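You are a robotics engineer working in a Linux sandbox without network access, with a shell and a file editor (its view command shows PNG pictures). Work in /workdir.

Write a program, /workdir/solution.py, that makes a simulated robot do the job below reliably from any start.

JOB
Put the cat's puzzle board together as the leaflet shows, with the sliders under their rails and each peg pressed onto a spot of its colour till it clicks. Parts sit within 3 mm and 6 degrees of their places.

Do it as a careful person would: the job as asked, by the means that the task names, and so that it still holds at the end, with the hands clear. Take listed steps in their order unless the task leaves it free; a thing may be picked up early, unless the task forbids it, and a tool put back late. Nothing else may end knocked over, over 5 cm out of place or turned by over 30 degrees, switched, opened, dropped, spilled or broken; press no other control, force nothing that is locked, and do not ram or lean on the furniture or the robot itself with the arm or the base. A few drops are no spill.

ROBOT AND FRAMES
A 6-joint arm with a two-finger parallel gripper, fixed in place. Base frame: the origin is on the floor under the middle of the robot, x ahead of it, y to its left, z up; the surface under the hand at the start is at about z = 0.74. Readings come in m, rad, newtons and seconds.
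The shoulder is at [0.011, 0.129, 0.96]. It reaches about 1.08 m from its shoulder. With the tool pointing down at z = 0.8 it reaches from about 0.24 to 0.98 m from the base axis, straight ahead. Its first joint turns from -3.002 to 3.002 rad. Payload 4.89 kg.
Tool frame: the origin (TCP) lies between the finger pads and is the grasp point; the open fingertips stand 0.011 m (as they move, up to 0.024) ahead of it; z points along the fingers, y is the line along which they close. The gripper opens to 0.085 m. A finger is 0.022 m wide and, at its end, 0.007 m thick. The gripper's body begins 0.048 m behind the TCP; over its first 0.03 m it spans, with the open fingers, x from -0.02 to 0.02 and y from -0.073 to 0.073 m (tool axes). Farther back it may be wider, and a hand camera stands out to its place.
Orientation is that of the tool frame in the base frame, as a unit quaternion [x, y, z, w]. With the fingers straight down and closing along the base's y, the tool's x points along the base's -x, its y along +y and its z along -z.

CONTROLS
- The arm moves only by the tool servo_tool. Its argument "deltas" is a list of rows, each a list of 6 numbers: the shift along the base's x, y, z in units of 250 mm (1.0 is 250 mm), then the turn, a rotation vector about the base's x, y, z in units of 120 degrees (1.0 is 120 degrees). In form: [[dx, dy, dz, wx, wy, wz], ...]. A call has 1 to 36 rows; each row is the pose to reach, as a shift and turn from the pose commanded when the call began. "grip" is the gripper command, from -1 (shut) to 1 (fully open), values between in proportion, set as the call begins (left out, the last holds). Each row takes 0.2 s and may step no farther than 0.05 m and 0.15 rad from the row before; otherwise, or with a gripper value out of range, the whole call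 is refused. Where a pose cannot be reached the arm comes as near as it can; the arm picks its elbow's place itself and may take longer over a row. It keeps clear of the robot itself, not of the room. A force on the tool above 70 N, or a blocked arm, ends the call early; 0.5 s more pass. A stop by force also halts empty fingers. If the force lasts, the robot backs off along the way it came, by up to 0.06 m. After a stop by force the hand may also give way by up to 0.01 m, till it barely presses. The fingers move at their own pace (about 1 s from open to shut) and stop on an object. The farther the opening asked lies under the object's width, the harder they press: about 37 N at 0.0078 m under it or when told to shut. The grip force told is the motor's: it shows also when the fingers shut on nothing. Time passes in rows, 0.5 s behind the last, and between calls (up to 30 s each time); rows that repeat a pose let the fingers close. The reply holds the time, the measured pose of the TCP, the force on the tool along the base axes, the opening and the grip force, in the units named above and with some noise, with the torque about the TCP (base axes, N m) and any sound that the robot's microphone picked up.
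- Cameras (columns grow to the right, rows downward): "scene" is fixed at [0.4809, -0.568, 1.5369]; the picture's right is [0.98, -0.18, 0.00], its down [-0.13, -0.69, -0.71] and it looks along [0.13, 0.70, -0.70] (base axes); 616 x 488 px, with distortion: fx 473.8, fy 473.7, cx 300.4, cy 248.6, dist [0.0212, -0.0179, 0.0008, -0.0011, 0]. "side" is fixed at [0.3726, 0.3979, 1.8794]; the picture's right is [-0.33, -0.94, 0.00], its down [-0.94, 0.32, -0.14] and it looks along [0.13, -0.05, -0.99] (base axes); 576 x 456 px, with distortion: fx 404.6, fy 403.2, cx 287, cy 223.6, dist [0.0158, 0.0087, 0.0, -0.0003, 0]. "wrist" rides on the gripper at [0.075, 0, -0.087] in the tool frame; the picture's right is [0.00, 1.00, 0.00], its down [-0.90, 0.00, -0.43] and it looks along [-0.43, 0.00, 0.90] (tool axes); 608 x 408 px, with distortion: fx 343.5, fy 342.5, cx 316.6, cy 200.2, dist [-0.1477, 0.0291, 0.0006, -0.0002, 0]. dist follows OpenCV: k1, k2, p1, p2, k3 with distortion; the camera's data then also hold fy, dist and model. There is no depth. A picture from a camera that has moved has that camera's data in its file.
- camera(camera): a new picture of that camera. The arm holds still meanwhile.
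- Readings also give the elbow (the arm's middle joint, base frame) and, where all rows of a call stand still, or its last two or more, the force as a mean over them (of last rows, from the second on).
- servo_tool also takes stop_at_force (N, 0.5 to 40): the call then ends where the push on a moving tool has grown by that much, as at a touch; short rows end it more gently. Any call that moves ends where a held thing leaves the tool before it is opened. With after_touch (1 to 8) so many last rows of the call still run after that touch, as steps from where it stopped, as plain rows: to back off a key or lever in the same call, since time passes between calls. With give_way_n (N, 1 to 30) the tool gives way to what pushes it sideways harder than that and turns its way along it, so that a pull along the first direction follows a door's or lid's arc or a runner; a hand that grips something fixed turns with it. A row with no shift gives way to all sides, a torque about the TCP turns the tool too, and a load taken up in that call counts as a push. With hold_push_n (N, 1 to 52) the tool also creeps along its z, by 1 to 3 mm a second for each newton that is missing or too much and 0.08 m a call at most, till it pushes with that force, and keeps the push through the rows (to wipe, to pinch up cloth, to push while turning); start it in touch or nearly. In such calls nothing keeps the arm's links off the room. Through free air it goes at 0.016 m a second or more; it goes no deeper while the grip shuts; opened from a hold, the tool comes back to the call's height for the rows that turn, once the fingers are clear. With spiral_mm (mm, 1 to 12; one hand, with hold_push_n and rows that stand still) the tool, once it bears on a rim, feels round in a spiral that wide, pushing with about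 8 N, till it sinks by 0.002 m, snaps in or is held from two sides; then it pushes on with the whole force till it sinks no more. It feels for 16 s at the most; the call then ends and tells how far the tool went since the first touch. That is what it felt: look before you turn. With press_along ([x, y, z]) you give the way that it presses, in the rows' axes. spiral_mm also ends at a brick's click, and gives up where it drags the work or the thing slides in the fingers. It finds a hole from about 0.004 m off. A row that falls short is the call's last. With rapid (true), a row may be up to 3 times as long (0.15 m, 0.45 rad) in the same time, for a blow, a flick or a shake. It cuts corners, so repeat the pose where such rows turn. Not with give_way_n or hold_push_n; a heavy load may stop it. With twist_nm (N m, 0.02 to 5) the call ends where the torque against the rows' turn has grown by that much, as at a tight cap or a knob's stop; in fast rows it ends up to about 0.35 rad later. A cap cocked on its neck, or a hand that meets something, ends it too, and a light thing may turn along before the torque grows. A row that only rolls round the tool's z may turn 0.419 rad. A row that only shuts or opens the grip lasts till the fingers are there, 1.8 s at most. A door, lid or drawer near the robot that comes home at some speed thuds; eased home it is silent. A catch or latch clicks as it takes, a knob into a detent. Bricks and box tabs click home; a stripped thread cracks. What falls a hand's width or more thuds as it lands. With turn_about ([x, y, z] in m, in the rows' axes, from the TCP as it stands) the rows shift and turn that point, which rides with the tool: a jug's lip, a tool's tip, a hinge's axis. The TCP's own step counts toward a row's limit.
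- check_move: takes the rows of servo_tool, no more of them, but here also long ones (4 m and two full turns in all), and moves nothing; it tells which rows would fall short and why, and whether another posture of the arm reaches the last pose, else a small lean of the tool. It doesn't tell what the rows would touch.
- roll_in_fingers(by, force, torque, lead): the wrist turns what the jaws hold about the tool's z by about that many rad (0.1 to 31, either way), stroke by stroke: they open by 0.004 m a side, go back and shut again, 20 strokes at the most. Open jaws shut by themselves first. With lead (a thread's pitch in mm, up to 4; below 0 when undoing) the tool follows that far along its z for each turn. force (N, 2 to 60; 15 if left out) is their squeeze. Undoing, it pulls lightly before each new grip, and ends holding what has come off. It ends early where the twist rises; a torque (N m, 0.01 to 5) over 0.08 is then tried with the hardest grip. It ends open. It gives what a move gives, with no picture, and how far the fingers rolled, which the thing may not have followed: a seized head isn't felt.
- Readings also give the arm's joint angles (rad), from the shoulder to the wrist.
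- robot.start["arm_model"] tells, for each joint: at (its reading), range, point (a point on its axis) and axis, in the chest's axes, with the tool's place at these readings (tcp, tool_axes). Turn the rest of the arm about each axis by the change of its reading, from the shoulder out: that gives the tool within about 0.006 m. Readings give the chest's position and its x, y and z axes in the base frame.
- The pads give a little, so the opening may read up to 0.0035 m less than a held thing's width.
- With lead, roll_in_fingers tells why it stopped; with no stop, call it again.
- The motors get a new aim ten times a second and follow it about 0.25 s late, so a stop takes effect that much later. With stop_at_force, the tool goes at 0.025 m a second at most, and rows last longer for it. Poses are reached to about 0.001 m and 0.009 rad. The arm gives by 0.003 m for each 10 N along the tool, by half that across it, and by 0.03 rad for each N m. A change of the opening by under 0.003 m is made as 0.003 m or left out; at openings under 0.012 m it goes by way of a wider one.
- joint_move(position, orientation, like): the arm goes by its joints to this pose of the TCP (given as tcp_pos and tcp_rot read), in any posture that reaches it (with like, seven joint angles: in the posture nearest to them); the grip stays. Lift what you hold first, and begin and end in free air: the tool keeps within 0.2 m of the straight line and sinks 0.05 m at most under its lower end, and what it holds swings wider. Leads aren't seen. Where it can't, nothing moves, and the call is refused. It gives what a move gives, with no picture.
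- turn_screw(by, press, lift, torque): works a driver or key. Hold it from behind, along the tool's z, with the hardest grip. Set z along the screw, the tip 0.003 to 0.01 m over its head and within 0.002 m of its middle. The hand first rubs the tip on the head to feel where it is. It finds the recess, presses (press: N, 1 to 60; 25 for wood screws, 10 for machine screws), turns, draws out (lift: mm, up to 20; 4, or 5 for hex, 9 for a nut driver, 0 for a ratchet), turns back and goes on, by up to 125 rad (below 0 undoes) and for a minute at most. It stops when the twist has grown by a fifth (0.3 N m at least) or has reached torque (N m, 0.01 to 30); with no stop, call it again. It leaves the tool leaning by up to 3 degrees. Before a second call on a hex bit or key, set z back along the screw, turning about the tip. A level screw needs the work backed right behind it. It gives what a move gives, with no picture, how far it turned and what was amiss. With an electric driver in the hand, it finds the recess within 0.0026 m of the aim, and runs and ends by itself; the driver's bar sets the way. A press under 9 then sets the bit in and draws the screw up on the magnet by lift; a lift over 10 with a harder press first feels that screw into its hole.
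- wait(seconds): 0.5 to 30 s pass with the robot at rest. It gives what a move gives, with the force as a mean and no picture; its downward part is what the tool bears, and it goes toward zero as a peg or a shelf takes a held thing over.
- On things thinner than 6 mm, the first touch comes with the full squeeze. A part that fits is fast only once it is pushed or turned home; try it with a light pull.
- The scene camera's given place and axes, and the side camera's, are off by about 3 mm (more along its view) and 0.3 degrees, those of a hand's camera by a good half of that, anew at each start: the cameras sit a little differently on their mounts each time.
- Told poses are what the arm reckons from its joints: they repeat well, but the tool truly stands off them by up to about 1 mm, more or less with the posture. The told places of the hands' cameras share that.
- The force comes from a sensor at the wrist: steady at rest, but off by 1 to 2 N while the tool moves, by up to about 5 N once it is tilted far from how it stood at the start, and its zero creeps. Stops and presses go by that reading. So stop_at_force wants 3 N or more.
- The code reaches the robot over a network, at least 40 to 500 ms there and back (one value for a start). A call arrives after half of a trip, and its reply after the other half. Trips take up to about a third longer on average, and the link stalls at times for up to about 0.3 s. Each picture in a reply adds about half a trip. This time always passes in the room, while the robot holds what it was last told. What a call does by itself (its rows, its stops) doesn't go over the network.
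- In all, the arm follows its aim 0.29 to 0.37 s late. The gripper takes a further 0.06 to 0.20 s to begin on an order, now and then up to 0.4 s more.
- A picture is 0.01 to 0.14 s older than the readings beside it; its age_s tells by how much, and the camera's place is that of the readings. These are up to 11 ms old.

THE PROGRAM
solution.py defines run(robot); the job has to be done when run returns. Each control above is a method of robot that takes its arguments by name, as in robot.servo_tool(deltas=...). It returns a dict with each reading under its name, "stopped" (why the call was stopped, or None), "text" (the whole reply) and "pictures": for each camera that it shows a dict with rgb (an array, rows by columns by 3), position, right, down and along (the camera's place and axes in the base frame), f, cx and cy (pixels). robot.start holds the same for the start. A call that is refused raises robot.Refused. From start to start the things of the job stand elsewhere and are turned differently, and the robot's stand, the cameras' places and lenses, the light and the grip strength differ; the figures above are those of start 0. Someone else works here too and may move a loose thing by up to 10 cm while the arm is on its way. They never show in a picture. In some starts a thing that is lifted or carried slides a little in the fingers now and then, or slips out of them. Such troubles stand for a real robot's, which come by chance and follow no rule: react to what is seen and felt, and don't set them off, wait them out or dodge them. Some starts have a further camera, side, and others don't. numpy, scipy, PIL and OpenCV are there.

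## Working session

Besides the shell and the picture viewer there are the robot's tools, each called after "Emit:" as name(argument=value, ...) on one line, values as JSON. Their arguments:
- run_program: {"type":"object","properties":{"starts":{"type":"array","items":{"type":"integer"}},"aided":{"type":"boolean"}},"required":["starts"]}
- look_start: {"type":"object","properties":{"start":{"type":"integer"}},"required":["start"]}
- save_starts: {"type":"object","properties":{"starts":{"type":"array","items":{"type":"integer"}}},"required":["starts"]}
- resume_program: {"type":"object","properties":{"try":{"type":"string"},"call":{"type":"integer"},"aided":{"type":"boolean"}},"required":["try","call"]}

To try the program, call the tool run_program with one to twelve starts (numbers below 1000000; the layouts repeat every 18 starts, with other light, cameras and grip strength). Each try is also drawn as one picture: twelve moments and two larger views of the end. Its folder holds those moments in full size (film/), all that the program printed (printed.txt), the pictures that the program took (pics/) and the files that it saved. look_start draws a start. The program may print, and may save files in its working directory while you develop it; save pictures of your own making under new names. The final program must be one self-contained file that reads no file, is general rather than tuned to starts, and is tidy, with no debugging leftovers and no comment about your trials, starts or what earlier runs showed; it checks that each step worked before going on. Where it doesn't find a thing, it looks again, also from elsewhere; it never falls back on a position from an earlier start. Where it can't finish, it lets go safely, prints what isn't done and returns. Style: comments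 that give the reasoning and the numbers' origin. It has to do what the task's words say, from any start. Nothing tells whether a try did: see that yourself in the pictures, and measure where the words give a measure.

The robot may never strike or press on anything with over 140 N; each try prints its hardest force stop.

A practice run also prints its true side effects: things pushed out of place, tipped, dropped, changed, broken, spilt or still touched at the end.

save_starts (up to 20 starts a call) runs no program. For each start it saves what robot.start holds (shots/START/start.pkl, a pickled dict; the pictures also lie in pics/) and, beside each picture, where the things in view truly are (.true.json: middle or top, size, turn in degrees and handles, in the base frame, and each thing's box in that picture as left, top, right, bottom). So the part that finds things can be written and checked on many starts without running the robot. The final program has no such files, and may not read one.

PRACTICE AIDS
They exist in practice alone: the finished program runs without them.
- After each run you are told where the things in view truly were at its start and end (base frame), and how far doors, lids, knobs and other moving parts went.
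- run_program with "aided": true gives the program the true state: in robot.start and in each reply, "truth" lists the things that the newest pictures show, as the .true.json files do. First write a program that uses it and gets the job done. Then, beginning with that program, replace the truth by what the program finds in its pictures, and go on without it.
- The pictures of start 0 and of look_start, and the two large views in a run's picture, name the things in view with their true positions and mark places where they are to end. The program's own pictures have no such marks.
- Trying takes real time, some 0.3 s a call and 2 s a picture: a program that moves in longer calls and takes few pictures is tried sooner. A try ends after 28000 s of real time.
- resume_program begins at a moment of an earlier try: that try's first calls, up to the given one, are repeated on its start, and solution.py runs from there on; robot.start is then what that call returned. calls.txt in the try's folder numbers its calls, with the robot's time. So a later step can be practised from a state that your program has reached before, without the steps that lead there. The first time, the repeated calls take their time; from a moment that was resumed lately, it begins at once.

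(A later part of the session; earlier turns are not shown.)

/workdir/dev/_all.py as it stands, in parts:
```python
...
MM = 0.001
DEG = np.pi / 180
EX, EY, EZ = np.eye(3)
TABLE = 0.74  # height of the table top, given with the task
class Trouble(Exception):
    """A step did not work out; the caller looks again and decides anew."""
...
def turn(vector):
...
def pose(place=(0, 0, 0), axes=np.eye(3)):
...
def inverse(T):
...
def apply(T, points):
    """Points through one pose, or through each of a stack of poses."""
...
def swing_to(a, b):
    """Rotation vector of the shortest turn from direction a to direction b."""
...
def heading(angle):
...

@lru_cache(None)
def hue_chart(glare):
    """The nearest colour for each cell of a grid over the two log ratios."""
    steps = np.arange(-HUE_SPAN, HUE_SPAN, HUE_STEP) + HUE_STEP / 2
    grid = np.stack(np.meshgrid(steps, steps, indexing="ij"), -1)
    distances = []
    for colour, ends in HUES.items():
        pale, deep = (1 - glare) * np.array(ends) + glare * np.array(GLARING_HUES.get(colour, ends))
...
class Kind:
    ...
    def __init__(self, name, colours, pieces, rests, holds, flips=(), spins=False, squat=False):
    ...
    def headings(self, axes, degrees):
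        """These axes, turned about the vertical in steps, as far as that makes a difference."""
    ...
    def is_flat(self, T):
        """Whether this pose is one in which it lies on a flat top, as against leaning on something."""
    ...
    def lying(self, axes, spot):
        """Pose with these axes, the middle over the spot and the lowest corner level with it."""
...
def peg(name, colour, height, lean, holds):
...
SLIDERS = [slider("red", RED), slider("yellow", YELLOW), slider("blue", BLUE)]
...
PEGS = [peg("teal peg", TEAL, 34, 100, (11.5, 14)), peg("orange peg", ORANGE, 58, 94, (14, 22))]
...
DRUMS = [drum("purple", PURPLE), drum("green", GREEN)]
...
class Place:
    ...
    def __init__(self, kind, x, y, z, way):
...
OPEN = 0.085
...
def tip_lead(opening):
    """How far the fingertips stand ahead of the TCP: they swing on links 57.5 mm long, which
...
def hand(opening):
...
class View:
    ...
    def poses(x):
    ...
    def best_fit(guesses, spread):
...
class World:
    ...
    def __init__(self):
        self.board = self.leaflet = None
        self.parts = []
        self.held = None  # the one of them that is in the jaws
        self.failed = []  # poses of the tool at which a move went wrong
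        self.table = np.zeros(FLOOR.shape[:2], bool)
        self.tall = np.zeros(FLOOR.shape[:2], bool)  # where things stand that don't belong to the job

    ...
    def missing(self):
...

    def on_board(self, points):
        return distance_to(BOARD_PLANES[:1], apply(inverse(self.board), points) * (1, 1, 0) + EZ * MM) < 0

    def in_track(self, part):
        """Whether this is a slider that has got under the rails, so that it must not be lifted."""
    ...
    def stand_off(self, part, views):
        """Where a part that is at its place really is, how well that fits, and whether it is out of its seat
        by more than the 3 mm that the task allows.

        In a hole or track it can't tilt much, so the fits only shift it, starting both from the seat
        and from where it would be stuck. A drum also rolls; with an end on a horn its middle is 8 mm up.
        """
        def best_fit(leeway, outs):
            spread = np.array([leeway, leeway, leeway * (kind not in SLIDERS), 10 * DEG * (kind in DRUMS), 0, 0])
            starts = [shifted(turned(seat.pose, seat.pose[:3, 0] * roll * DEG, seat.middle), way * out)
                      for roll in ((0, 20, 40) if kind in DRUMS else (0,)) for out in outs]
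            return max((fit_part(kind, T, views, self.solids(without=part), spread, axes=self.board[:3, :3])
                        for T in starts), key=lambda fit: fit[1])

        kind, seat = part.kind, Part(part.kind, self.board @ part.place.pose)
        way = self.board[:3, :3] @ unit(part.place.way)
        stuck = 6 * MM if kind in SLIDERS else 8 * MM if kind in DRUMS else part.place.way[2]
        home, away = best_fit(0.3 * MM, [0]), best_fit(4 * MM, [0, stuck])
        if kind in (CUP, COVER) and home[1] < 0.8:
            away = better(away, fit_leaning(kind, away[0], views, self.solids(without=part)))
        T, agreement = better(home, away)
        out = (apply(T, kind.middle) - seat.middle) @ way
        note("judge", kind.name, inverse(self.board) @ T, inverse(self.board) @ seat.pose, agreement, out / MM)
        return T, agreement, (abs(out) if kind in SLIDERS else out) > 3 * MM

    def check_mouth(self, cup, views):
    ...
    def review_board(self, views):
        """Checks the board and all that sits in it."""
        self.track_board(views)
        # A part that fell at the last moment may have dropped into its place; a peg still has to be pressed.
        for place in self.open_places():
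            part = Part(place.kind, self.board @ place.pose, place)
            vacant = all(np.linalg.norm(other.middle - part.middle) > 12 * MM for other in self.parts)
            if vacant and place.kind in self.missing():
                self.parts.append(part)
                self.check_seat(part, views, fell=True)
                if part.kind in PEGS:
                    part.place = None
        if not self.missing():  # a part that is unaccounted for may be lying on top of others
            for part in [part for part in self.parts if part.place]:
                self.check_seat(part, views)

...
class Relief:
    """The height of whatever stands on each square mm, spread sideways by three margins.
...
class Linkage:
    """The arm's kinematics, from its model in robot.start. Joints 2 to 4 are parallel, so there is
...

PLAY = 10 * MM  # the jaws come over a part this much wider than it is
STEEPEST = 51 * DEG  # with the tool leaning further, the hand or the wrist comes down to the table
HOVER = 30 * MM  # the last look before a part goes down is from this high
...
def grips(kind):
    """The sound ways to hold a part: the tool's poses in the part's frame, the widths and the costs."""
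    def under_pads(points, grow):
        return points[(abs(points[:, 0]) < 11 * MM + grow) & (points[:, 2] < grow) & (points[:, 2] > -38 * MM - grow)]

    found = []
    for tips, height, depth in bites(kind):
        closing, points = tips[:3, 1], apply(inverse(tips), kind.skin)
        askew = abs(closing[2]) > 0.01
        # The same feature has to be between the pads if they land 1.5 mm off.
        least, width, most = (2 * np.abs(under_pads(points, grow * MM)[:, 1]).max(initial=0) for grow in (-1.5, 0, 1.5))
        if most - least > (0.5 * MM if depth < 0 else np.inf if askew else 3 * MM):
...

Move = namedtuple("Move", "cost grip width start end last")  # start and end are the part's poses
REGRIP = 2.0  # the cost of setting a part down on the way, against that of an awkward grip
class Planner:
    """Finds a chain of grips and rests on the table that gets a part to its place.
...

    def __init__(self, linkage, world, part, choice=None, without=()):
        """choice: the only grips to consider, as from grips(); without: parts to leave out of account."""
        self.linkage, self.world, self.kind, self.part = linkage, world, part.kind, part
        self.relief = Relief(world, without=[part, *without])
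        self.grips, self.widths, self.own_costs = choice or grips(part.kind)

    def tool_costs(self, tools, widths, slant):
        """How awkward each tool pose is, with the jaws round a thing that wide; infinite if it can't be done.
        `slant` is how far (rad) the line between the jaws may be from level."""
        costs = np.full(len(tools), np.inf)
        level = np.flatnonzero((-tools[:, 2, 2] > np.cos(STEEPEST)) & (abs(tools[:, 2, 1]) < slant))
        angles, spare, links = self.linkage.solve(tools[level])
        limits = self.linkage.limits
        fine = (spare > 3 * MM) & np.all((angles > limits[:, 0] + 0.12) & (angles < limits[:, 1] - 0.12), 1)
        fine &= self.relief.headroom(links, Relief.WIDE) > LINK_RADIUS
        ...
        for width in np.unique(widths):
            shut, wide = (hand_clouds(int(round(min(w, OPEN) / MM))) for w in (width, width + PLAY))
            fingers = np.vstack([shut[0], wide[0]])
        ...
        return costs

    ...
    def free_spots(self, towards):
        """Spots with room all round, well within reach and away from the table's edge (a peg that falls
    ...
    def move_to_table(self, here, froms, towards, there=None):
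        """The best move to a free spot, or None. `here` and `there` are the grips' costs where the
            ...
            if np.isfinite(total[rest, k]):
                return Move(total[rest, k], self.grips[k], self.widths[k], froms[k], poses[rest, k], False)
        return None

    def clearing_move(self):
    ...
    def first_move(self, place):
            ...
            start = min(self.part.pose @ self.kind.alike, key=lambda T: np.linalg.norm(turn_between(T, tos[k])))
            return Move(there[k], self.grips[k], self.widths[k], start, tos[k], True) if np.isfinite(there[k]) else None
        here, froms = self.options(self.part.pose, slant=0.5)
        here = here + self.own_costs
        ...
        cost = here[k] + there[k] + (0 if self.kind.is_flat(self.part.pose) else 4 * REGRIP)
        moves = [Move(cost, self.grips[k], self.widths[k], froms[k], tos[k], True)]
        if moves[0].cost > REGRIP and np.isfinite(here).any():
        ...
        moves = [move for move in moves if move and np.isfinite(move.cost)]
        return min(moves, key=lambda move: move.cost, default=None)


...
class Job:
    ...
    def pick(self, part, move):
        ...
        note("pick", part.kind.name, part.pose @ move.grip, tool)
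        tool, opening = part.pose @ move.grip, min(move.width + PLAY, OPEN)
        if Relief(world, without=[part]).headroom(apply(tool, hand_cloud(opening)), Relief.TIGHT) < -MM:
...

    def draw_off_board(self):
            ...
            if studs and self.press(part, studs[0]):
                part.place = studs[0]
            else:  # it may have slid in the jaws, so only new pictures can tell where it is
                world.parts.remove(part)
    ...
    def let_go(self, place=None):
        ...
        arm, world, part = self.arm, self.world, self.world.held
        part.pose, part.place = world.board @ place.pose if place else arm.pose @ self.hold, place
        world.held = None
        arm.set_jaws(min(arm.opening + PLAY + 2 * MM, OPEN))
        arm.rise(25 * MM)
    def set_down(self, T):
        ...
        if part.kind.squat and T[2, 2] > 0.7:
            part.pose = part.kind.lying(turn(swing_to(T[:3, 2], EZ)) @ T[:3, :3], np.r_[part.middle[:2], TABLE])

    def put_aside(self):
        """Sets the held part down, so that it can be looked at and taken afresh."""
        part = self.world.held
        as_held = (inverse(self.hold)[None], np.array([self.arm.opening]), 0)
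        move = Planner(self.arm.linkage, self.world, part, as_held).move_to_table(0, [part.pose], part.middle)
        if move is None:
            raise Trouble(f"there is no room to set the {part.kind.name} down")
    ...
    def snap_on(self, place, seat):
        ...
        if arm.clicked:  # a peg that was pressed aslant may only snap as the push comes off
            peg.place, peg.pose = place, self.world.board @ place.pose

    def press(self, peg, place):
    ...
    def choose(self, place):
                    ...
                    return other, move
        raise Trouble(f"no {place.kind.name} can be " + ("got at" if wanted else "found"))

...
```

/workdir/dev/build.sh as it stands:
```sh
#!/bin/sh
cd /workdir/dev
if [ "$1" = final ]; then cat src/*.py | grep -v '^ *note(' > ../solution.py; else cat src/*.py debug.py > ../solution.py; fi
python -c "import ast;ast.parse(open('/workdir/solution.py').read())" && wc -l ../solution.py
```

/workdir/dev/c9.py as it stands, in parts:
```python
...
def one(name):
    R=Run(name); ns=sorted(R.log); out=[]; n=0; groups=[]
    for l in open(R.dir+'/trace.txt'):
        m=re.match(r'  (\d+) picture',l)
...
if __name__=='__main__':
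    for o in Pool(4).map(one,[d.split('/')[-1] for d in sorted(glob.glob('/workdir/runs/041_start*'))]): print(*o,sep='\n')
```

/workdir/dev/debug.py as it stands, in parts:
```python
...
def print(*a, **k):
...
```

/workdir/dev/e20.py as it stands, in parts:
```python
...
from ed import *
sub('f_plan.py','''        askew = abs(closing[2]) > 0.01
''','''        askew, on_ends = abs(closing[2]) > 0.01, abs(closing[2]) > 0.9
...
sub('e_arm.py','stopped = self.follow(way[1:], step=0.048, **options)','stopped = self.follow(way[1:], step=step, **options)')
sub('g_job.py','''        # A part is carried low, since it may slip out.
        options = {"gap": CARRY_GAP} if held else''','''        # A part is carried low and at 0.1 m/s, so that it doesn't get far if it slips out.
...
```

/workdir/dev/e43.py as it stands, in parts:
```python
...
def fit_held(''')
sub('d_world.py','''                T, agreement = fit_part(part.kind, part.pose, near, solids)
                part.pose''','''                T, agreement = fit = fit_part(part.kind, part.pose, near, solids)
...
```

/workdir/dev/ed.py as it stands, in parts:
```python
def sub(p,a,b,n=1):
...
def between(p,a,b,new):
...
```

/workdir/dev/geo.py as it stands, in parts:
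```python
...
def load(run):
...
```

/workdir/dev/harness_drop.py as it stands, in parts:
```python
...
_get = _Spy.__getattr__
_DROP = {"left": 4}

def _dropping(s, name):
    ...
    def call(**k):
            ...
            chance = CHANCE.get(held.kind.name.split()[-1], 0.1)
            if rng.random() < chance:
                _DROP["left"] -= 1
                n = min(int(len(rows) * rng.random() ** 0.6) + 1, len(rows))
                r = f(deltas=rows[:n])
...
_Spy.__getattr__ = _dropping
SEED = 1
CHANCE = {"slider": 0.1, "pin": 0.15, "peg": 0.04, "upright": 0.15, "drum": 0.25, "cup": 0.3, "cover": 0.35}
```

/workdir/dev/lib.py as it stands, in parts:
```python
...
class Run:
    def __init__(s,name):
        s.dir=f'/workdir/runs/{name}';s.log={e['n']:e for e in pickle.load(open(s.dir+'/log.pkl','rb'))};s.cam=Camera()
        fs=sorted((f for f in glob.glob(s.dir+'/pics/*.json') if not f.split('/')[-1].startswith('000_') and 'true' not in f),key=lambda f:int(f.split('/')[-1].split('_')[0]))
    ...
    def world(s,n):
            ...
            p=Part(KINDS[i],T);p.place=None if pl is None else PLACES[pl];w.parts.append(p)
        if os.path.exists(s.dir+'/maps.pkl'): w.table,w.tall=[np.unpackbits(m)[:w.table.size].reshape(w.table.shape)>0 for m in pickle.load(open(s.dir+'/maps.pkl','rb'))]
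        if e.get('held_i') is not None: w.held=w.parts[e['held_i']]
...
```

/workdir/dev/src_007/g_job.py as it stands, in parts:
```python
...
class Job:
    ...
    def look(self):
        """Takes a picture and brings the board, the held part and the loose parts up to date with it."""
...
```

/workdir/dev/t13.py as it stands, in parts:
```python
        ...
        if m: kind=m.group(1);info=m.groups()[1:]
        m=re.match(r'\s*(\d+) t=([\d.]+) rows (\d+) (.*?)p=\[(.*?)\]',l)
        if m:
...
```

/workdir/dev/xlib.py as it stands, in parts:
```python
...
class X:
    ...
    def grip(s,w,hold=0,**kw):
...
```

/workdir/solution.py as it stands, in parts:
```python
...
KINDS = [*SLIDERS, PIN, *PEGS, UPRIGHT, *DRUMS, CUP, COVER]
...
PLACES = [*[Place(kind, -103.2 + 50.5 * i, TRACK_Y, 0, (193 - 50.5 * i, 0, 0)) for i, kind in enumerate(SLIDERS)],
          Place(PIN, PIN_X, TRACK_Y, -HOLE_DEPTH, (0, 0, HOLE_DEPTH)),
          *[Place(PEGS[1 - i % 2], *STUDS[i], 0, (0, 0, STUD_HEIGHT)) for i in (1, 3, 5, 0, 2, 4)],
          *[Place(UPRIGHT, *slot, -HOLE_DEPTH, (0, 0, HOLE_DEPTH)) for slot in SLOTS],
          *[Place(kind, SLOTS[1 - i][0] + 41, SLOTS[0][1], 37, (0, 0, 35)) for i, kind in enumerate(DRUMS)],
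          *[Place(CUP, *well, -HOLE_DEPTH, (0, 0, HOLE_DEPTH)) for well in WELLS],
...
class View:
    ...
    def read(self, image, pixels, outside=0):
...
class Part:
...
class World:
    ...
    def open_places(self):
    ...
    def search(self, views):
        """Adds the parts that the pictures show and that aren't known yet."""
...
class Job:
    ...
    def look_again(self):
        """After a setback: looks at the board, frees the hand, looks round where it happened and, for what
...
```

```bash
cd /workdir/dev; cat > e44.py <<'E'
from ed import *
sub('d_world.py','''        by more than the 3 mm that the task allows.
''','''        by more than the 3 mm and 6 degrees that the task allows.
''')
between('d_world.py','''        In a hole or track it can't tilt much''','''        def best_fit(leeway''','''        In a slot or track it can't tilt much, so the fits only shift it, starting both from the seat and from
        where it would be stuck; a cup or cover may also lean. A drum rolls; with an end on a horn it is 8 mm up.
        """
''')
sub('d_world.py','''        return T, agreement, (abs(out) if kind in SLIDERS else out) > 3 * MM
''','''        leans = kind not in DRUMS and T[2, 2] < np.cos(6 * DEG)
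        return T, agreement, leans or (abs(out) if kind in SLIDERS else out) > 3 * MM
''')
sub('d_world.py','''        self.failed = []  #''','''        self.filled = set()  # the places into which a part has been felt or heard to go
        self.failed = []  #''')
sub('d_world.py','''    def on_board(self, points):''','''    def fill(self, place, part):
        part.place, part.pose = place, self.board @ place.pose
        self.filled.add(place)

    def on_board(self, points):''')
sub('d_world.py','''        # A part that fell at the last moment may have dropped into its place; a peg still has to be pressed.
''','''        # A part that is unaccounted for may be at its place. If it only fell there, it is put in once more by hand.
''')
sub('d_world.py','''                if part.kind in PEGS:
                    part.place = None
        if not self.missing():  # a part that is unaccounted for may be lying on top of others
''','''                if place not in self.filled:
                    part.place = None
        if not self.missing():  # else the missing part may be lying on top of others
''')
sub('g_job.py','''                part.place = studs[0]
''','''                world.fill(studs[0], part)
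''')
sub('g_job.py','''        part.pose, part.place = world.board @ place.pose if place else arm.pose @ self.hold, place
        world.held = None
''','''        part.pose, world.held = arm.pose @ self.hold, None
        if place:
            world.fill(place, part)
''')
sub('g_job.py','''            peg.place, peg.pose = place, self.world.board @ place.pose
''','''            self.world.fill(place, peg)
''')
# makeshift grips
sub('f_plan.py','''PLAY = 10 * MM  # the jaws come over a part this much wider than it is
''','''PLAY, LEAST_PLAY = 10 * MM, 4 * MM  # the jaws come over a part this much wider than it is
''')
sub('f_plan.py','''@lru_cache(None)
def grips(kind):
    """The sound ways to hold a part: the tool's poses in the part's frame, the widths and the costs."""
    def under_pads(points, grow):
        return points[(abs(points[:, 0]) < 11 * MM + grow) & (points[:, 2] < grow) & (points[:, 2] > -38 * MM - grow)]

    found''','''def under_pads(points, grow):
    """Those of the points, given from the fingertips in the tool's axes, that lie between the pads."""
    return points[(abs(points[:, 0]) < 11 * MM + grow) & (points[:, 2] < grow) & (points[:, 2] > -38 * MM - grow)]


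@lru_cache(None)
def grips(kind):
    """The sound ways to hold a part: the tool's poses in the part's frame, the widths and the costs."""
    found''')
sub('f_plan.py','''Move = namedtuple("Move", "cost grip width start end last")''','''def makeshift_grips(part):
    """As grips(), for a part that has lodged where those don't fit: any level pinch that should hold as it lies.
    Rubber pads hold on faces that slope by up to some 30 degrees."""
    found = []
    for angle, pitch in product(range(0, 180, 15), (0, -20, 20, -40, 40)):
        closing = heading(angle * DEG)
        z = turn(closing * pitch * DEG) @ -EZ
        frame = pose(part.middle, np.c_[np.cross(closing, z), closing, z])
        body = apply(inverse(frame) @ part.pose, part.kind.skin)
        for along, depth in product(np.arange(-30, 31, 6) * MM, np.arange(-18, 13, 3) * MM):
            points = body - (along, 0, depth)
            core, under, wide = (under_pads(points, grow * MM) for grow in (-2, 0, 2))
            if len(core) < 20 or points[:, 2].min() < -36 * MM:  # nothing may reach behind the pads
                continue
            low, high = under[:, 1].min(), under[:, 1].max()
            slope = max(wide[:, 1].max() - core[:, 1].max(), core[:, 1].min() - wide[:, 1].min()) / (4 * MM)
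            left, right = (under[abs(under[:, 1] - side) < 0.7 * MM, ::2] for side in (low, high))
            skew = np.linalg.norm(left[:, None] - right, axis=2).min() / (high - low + MM)
            # The fingers come straight down, past all that is above them.
            passed = max(np.abs(under_pads(points - frame[2, :3] * drop * MM, 0)[:, 1] - (low + high) / 2).max(initial=0)
                         for drop in range(0, 40, 8))
            width = round((high - low) / MM) * MM
            if max(slope, skew) < 0.6 and passed < width / 2 + MM and 8 * MM < width < OPEN - 5 * MM:
                tool = inverse(part.pose) @ frame @ pose((along, (low + high) / 2, depth - tip_lead(width)))
                cost = 2 * (slope + skew) + abs(np.mean(np.r_[left, right][:, 0]) + along) / (30 * MM)
                found += [(tool @ pose(axes=turn(EZ * roll)), width, cost) for roll in (0, np.pi)]
    return tuple(np.array(column) for column in zip(*found))


Move = namedtuple("Move", "cost grip width play start end last")''')
sub('f_plan.py','''    def __init__(self, linkage, world, part, choice=None, without=()):
        """choice: the only grips to consider, as from grips(); without: parts to leave out of account."""
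        self.linkage, self.world, self.kind, self.part = linkage, world, part.kind, part
        self.relief = Relief(world, without=[part, *without])
        self.grips, self.widths, self.own_costs = choice or grips(part.kind)
''','''    def __init__(self, linkage, world, part, play=PLAY, without=()):
        """without: parts to leave out of account."""
        self.linkage, self.world, self.kind, self.part, self.play = linkage, world, part.kind, part, play
        self.relief = Relief(world, without=[part, *without])
        self.grips, self.widths, self.own_costs = grips(part.kind)

    def move(self, cost, k, start, end, last):
        return Move(cost, self.grips[k], self.widths[k], self.play, start, end, last) if np.isfinite(cost) else None
''')
sub('f_plan.py','(width, width + PLAY))','(width, width + self.play))')
sub('f_plan.py','''                return Move(total[rest, k], self.grips[k], self.widths[k], froms[k], poses[rest, k], False)
        return None
''','''                return self.move(total[rest, k], k, froms[k], poses[rest, k], False)
        return None

    def move_aside(self, grip, width):
        """A move to a free spot by this one grip, or None. If the grip suits none of the ways in which
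        the part can lie, it is set down at its present tilt and left to settle."""
        self.grips, self.widths, self.own_costs = grip[None], np.array([width]), 0
        T, middle = self.part.pose, self.part.middle
        move = self.move_to_table(0, [T], middle)
        for spot, axes in product(self.free_spots(middle), self.kind.headings(T[:3, :3], 45)):
            end = self.kind.lying(axes, spot)
            move = move or self.move(self.tool_costs(end @ self.grips, self.widths, 0.5)[0], 0, T, end, False)
        return move

    def makeshift_move(self):
        """A move that gets a lodged part out by the best pinch that there is room for, or None."""
        choice = makeshift_grips(self.part)
        if not choice:
            return None
        tools, widths, costs = choice
        costs = costs + self.tool_costs(self.part.pose @ tools, widths, 0.06)
        return self.move_aside(tools[costs.argmin()], widths[costs.argmin()]) if np.isfinite(costs.min()) else None
''')
sub('f_plan.py','''            return Move(there[k], self.grips[k], self.widths[k], start, tos[k], True) if np.isfinite(there[k]) else None
''','''            return self.move(there[k], k, start, tos[k], True)
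''')
between('f_plan.py','''        moves = [Move(cost,''','''        return min(moves''','''        moves = [self.move(cost, k, froms[k], tos[k], True)]
        if cost > REGRIP and np.isfinite(here).any():
            moves.append(self.move_to_table(here, froms, goal[:3, 3], there))
''')
sub('f_plan.py','return min(moves, key=','return min(filter(None, moves), key=')
sub('g_job.py','min(move.width + PLAY, OPEN)','min(move.width + move.play, OPEN)')
sub('g_job.py','''        as_held = (inverse(self.hold)[None], np.array([self.arm.opening]), 0)
        move = Planner(self.arm.linkage, self.world, part, as_held).move_to_table(0, [part.pose], part.middle)
''','''        move = Planner(self.arm.linkage, self.world, part).move_aside(inverse(self.hold), self.arm.opening)
''')
sub('g_job.py','''            part.pose = part.kind.lying(turn(swing_to(T[:3, 2], EZ)) @ T[:3, :3], np.r_[part.middle[:2], TABLE])
''','''            part.pose = part.kind.lying(turn(swing_to(T[:3, 2], EZ)) @ T[:3, :3], np.r_[part.middle[:2], TABLE])
        elif not part.kind.is_flat(T):  # only new pictures can tell how it has settled
            self.world.parts.remove(part)
            self.doubt = part.middle
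''')
sub('g_job.py','''        raise Trouble(f"no {place.kind.name} can be "''','''        for part, play in product(wanted, (PLAY, LEAST_PLAY)):
            move = None if world.in_track(part) else Planner(linkage, world, part, play).makeshift_move()
            if move:
                return part, move
        raise Trouble(f"no {place.kind.name} can be "''')
E
python e44.py; cat > m1.py <<'E'
from lib import *
import _all,time
start=pickle.load(open('/workdir/shots/200/start.pkl','rb')); lk=Linkage(start)
for name,n in (('041_start107',434),('041_start109',546)):
    R=Run(name); n=min(k for k in R.log if k>=n); w=R.world(n)
    for p in w.parts:
        if not p.place and w.on_board(p.middle):
            t=time.time(); g=makeshift_grips(p); print(name,p.kind.name,len(g[0]),time.time()-t)
            for play in PLAY,LEAST_PLAY:
                P=Planner(lk,w,p,play); c=g[2]+P.tool_costs(p.pose@g[0],g[1],0.06); print(' play',play,np.isfinite(c).sum(),np.sort(c)[:5],time.time()-t)
                m=P.makeshift_move()
                if m:
                    T=m.start@m.grip; print('  ',m.cost,m.width,'tips',apply(T,EZ*tip_lead(m.width)),'middle',p.middle,'z',T[:3,2],'closing in part',m.grip[:3,1],'flat',p.kind.is_flat(m.end),time.time()-t)
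E
python m1.py
```

```text
041_start107 orange peg 2214 1.0845868587493896
 play 0.01 356 [0.515 0.538 0.614 0.615 0.627] 2.680910110473633
   0.5732563407067768 0.019 tips [ 0.649 -0.102  0.769] middle [ 0.651 -0.097  0.767] z [-0.171 -0.296 -0.94 ] closing in part [ 0.859 -0.512  0.031] flat True 3.9513099193573
 play 0.004 363 [0.515 0.538 0.614 0.615 0.627] 4.155393838882446
   0.5732563407067768 0.019 tips [ 0.649 -0.102  0.769] middle [ 0.651 -0.097  0.767] z [-0.171 -0.296 -0.94 ] closing in part [ 0.859 -0.512  0.031] flat True 5.332320213317871
041_start109 purple drum 3128 2.2573561668395996
 play 0.01 280 [0.356 0.388 0.406 0.406 0.406] 3.208416223526001
   0.14215323655912795 0.068 tips [0.774 0.204 0.806] middle [0.778 0.205 0.795] z [ 0.33   0.089 -0.94 ] closing in part [ 0.994 -0.105 -0.019] flat True 5.644081115722656
 play 0.004 270 [0.388 0.406 0.433 0.433 0.435] 5.776424884796143
   0.14228339842244736 0.067 tips [0.769 0.203 0.801] middle [0.778 0.205 0.795] z [ 0.33   0.089 -0.94 ] closing in part [ 0.994 -0.105 -0.019] flat True 8.186556339263916
```

```bash
cd /workdir/dev; cat > mk_resume.py <<'E'
"""Harness: rebuilds the program's knowledge from a traced run at a picture and goes on from there with a second look.
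usage: mk_resume.py RUN CALL [RUN CALL ...]; the entry is chosen by the tool's position at the start."""
import pickle,base64,zlib,sys,re,numpy as np
S=[]
for run,n in zip(sys.argv[1::2],map(int,sys.argv[2::2])):
    d='/workdir/runs/'+run
    L=pickle.load(open(d+'/log.pkl','rb')); maps=pickle.load(open(d+'/maps.pkl','rb'))
    e=min((e for e in L if e['n']>=n),key=lambda e:e['n']); assert not e['held']
    p=[l for l in open(d+'/trace.txt') if re.match(r'  \d+ t=',l) and int(l.split()[0])<=n][-1]
    S.append(dict(at=[float(x)/1000 for x in re.search(r'p=\[(.*?)\]',p)[1].split()],mount=e['mount'].tolist(),glare=e['glare'],leaflet=e['leaflet'].tolist(),board=e['board'].tolist(),
                  parts=[(i,T.tolist(),pl) for i,T,pl in e['parts']],table=bytes(maps[0]),tall=bytes(maps[1])))
blob=base64.b64encode(zlib.compress(pickle.dumps(S))).decode()
open('/workdir/solution.py','a').write(f'''

def _survey(self):
    import base64, zlib
    s = min(_pk.loads(zlib.decompress(base64.b64decode("{blob}"))), key=lambda s: np.linalg.norm(self.arm.pose[:3, 3] - s["at"]))
    w = self.world
    self.camera.mount, self.camera.glare, w.leaflet, w.board = np.array(s["mount"]), s["glare"], np.array(s["leaflet"]), np.array(s["board"])
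    w.table, w.tall = (np.unpackbits(np.frombuffer(s[k], np.uint8))[:w.table.size].reshape(w.table.shape) > 0 for k in ("table", "tall"))
    w.parts = [Part(KINDS[i], np.array(T), None if pl is None else PLACES[pl]) for i, T, pl in s["parts"]]
    w.filled = set(p.place for p in w.parts if p.place)
    self.looks = 6
    self.doubt = self.arm.pose[:3, 3]
    self.look_again()
    del PLACES[PLACES.index(w.open_places()[0]) + 1 + MORE:]


Job.survey = _survey
MORE = 0
''')
E
./build.sh && python mk_resume.py 041_start107 431 041_start109 543 041_start106 655; sed -n '428,433p' ../runs/041_start107/calls.txt | cut -c1-100
```

```text
2111 ../solution.py
428 762.3 s servo_tool
429 762.4 s camera
430 766.2 s servo_tool
431 766.3 s camera
432 768.3 s servo_tool
433 770.3 s servo_tool
```

Emit:
resume_program(try="runs/041_start107", call=431, aided=true)

```text
start 107: the program ran to its end; ended at 863 s after 58 calls; force stops 0; side effects: none; picture: runs/042_start107/film.png
truly, at the start (base frame, m): puzzle board middle [0.672, 0.011, 0.758], turned -100.0 degrees; red slider middle [0.572, -0.602, 0.753], turned -9.0 degrees; yellow slider middle [0.481, -0.232, 0.753], turned 71.0 degrees; blue slider middle [0.827, -0.325, 0.753], turned 94.0 degrees; stop pin middle [0.743, -0.351, 0.761], turned 134.0 degrees; notched upright middle [0.614, 0.228, 0.782], turned 100.0 degrees; notched upright middle [0.676, 0.351, 0.782], turned -57.0 degrees; notched upright middle [0.897, 0.373, 0.782], turned 5.0 degrees; green treat drum middle [0.89, 0.156, 0.759], turned 45.0 degrees; purple treat drum middle [0.494, 0.11, 0.759], turned 113.0 degrees; treat cup middle [0.551, 0.338, 0.758], turned -81.0 degrees; cup cover middle [0.708, -0.269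, 0.755], turned -127.0 degrees; treat cup middle [0.545, 0.247, 0.758], turned -97.0 degrees; cup cover middle [0.644, -0.444, 0.755], turned 104.0 degrees; tall orange peg middle [0.624, -0.24, 0.75], turned -30.0 degrees; short teal peg middle [0.831, -0.429, 0.75], turned -167.0 degrees
truly, at the end (base frame, m): puzzle board middle [0.67, 0.013, 0.758], turned -100.0 degrees; red slider middle [0.624, 0.125, 0.777], turned 80.0 degrees; yellow slider middle [0.616, 0.075, 0.777], turned 80.0 degrees; blue slider middle [0.607, 0.025, 0.777], turned 81.0 degrees; stop pin middle [0.599, -0.024, 0.768], turned 154.0 degrees; notched upright middle [0.614, 0.228, 0.782], turned 100.0 degrees; notched upright middle [0.676, 0.351, 0.782], turned -57.0 degrees; notched upright middle [0.897, 0.373, 0.782], turned 5.0 degrees; green treat drum middle [0.89, 0.156, 0.759], turned 45.0 degrees; purple treat drum middle [0.494, 0.11, 0.759], turned 113.0 degrees; treat cup middle [0.551, 0.338, 0.758], turned -81.0 degrees; cup cover middle [0.708, -0.269, 0.755], turned -127.0 degrees; treat cup middle [0.545, 0.247, 0.758], turned -97.0 degrees; cup cover middle [0.644, -0.444, 0.755], turned 104.0 degrees; tall orange peg middle [0.695, 0.145, 0.793], turned -135.0 degrees; short teal peg middle [0.664, -0.037, 0.781], turned -70.0 degrees
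The puzzle is put together.
```

Emit:
resume_program(try="runs/041_start109", call=543, aided=true)

```text
start 109: the program ran to its end; ended at 1072 s after 55 calls; force stops 0; side effects: none; picture: runs/043_start109/film.png
truly, at the start (base frame, m): puzzle board middle [0.809, 0.105, 0.758], turned -90.0 degrees; red slider middle [0.635, -0.208, 0.753], turned 26.0 degrees; yellow slider middle [0.905, -0.272, 0.753], turned -180.0 degrees; blue slider middle [0.745, -0.29, 0.753], turned 54.0 degrees; stop pin middle [0.698, -0.214, 0.761], turned 78.0 degrees; notched upright middle [0.852, 0.47, 0.782], turned -180.0 degrees; notched upright middle [0.661, 0.302, 0.782], turned 123.0 degrees; notched upright middle [0.78, 0.397, 0.782], turned 179.0 degrees; green treat drum middle [0.971, 0.377, 0.759], turned -42.0 degrees; purple treat drum middle [0.903, 0.57, 0.759], turned 144.0 degrees; treat cup middle [0.869, 0.396, 0.758], turned 112.0 degrees; cup cover middle [0.654, -0.338, 0.755], turned 80.0 degrees; treat cup middle [0.649, 0.232, 0.758], turned 38.0 degrees; cup cover middle [0.821, -0.251, 0.755], turned 2.0 degrees; tall orange peg middle [0.618, 0.013, 0.75], turned 15.0 degrees; short teal peg middle [0.872, -0.1, 0.75], turned -96.0 degrees
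truly, at the end (base frame, m): puzzle board middle [0.809, 0.105, 0.758], turned -89.0 degrees; red slider middle [0.744, 0.208, 0.777], turned 91.0 degrees; yellow slider middle [0.745, 0.158, 0.777], turned -89.0 degrees; blue slider middle [0.745, 0.107, 0.777], turned 92.0 degrees; stop pin middle [0.746, 0.056, 0.768], turned -37.0 degrees; notched upright middle [0.874, 0.071, 0.789], turned 91.0 degrees; notched upright middle [0.87, 0.235, 0.789], turned 92.0 degrees; notched upright middle [0.872, 0.153, 0.789], turned 91.0 degrees; green treat drum middle [0.971, 0.377, 0.759], turned -42.0 degrees; purple treat drum middle [0.874, 0.113, 0.819], turned 91.0 degrees; treat cup middle [0.869, 0.396, 0.758], turned 112.0 degrees; cup cover middle [0.654, -0.338, 0.755], turned 80.0 degrees; treat cup middle [0.649, 0.232, 0.758], turned 38.0 degrees; cup cover middle [0.821, -0.251, 0.755], turned 2.0 degrees; tall orange peg middle [0.81, 0.166, 0.793], turned -104.0 degrees; short teal peg middle [0.809, 0.203, 0.781], turned 124.0 degrees
The puzzle is put together.
```

Emit:
resume_program(try="runs/041_start106", call=655, aided=true)

```text
start 106: the program ran to its end; ended at 1351 s after 87 calls; force stops 0; side effects: none; picture: runs/044_start106/film.png
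truly, at the start (base frame, m): puzzle board middle [0.766, 0.045, 0.758], turned 1.0 degrees; red slider middle [0.655, -0.271, 0.753], turned -162.0 degrees; yellow slider middle [0.673, -0.441, 0.753], turned -68.0 degrees; blue slider middle [0.845, -0.413, 0.753], turned 127.0 degrees; stop pin middle [0.868, -0.341, 0.761], turned 70.0 degrees; notched upright middle [0.889, 0.415, 0.782], turned -27.0 degrees; notched upright middle [0.859, 0.255, 0.782], turned 92.0 degrees; notched upright middle [0.655, 0.379, 0.782], turned 105.0 degrees; green treat drum middle [0.793, 0.4, 0.759], turned -10.0 degrees; purple treat drum middle [0.746, 0.212, 0.759], turned -26.0 degrees; treat cup middle [0.632, 0.24, 0.758], turned 26.0 degrees; cup cover middle [1.013, -0.302, 0.755], turned 150.0 degrees; treat cup middle [0.767, 0.297, 0.758], turned 169.0 degrees; cup cover middle [0.739, -0.241, 0.755], turned -101.0 degrees; tall orange peg middle [0.689, -0.15, 0.75], turned -30.0 degrees; short teal peg middle [0.917, -0.326, 0.75], turned 61.0 degrees
truly, at the end (base frame, m): puzzle board middle [0.762, 0.043, 0.758], turned 3.0 degrees; red slider middle [0.663, -0.026, 0.777], turned -177.0 degrees; yellow slider middle [0.713, -0.024, 0.777], turned 3.0 degrees; blue slider middle [0.763, -0.022, 0.777], turned -177.0 degrees; stop pin middle [0.813, -0.019, 0.768], turned 87.0 degrees; notched upright middle [0.795, 0.109, 0.789], turned -177.0 degrees; notched upright middle [0.631, 0.1, 0.789], turned 3.0 degrees; notched upright middle [0.713, 0.104, 0.789], turned -177.0 degrees; green treat drum middle [0.672, 0.101, 0.819], turned 3.0 degrees; purple treat drum middle [0.753, 0.106, 0.82], turned 3.0 degrees; treat cup middle [0.877, 0.11,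 0.765], turned 14.0 degrees; cup cover middle [1.013, -0.302, 0.755], turned 150.0 degrees; treat cup middle [0.88, 0.046, 0.765], turned -22.0 degrees; cup cover middle [0.739, -0.241, 0.755], turned -101.0 degrees; tall orange peg middle [0.627, 0.038, 0.793], turned -146.0 degrees; short teal peg middle [0.812, 0.047, 0.781], turned 40.0 degrees
The puzzle is put together.
```

```bash
cd /workdir/dev; for r in 042_start107 043_start109 044_start106; do python tr.py $r 0 99 '==|Setback|leaning|TRUE|down ' | cut -c1-150; echo; done
```

```text
(13)  # leaning orange peg at [ 639.1 -120.1 756.7] tilt 69 0.78 0.78
(13) == orange peg t=786.6 call 13 cost 0.5 w 19 tilt 20>49 last False at [ 639. -120. 757.]
(24)  # TRUE held orange peg d=[101.4 379.1 -5.9] in tool [ 77.5 378. -71.7] tilt 0 for 0
(25)  # down d=[-0.4 -0.2 -0.3] r=[-0. -0. -0.]
(27) == orange peg t=813.1 call 27 cost 0.1 w 21 tilt 0>0 last True at [ 594. -234. 740.]
(39)  # TRUE held orange peg d=[ 24.6 146.2 -39.2] in tool [128.3 74.2 39.2] tilt 0 for 0

(13) == purple drum t=994.8 call 13 cost 0.1 w 67 tilt 20>19 last False at [779. 205. 774.]
(24)  # TRUE held purple drum d=[-1.4 -1. 0.8] in tool [ 1.3 0.1 -1.3] tilt 61 for 0
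(25)  # down d=[ 0.9 0.1 -0.9] r=[ 0. 0. -0.]
(27) == purple drum t=1024.3 call 27 cost 0.1 w 44 tilt 0>0 last True at [694. 358. 740.]
(39)  # TRUE held purple drum d=[-0.3 -0.3 0. ] in tool [-0.3 -0.3 -0. ] tilt 60 for 0

(13)  # leaning cup at [891.2 36.8 787.8] tilt 137 0.42 0.85
(13) == cup t=1210.7 call 13 cost 5.5 w 46 tilt 18>30 last False at [891. 37. 788.]
(24)  # TRUE held cup d=[-0.3 -0.5 0.3] in tool [ 0.4 -0.5 -0.1] tilt 88 for 90
(25)  # down d=[ 0.3 -0.4 0. ] r=[ 0. 0. -0.]
(27) == cup t=1239.7 call 27 cost 2.9 w 46 tilt 50>40 last False at [760. 234. 763.]
(31) Setback: the cup is no longer where it was
(44) == cup t=1274.4 call 44 cost 2.9 w 46 tilt 40>50 last False at [724. 241. 763.]
(55)  # TRUE held cup d=[ 0.3 -0.1 -0.5] in tool [0.2 0.1 0.5] tilt 1 for 0
(56)  # down d=[-0.1 0.2 -0. ] r=[ 0. -0. -0.]
(58) == cup t=1300.8 call 58 cost 0.1 w 46 tilt 0>0 last True at [742. 234. 740.]
(70)  # TRUE held cup d=[ 0.3 -0.9 0.2] in tool [-0.8 -0.4 -0.2] tilt 0 for 0
```

```bash
cd /workdir/dev; python - <<'E'
s=open('harness_drop.py').read()
s=s.replace('''            if rng.random() < chance:
''','''            over = np.flatnonzero(j.world.on_board(j.arm.aim[:3, 3] + np.array(rows)[:, :3] * 0.25))
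            if len(over) and rng.random() < chance:
''').replace("n = min(int(len(rows) * rng.random() ** 0.6) + 1, len(rows))","n = int(rng.choice(over)) + 1").replace('"left": 4','"left": 6').replace("SEED = 1","SEED = 2")
s=s[:s.index('CHANCE = ')]+'CHANCE = {"slider": 0.1, "pin": 0.25, "peg": 0.22, "upright": 0.3, "drum": 0.35, "cup": 0.2, "cover": 0.25}\n'
open('harness_drop2.py','w').write(s)
E
./build.sh && cat harness_drop2.py >> ../solution.py
```

```text
2111 ../solution.py
```

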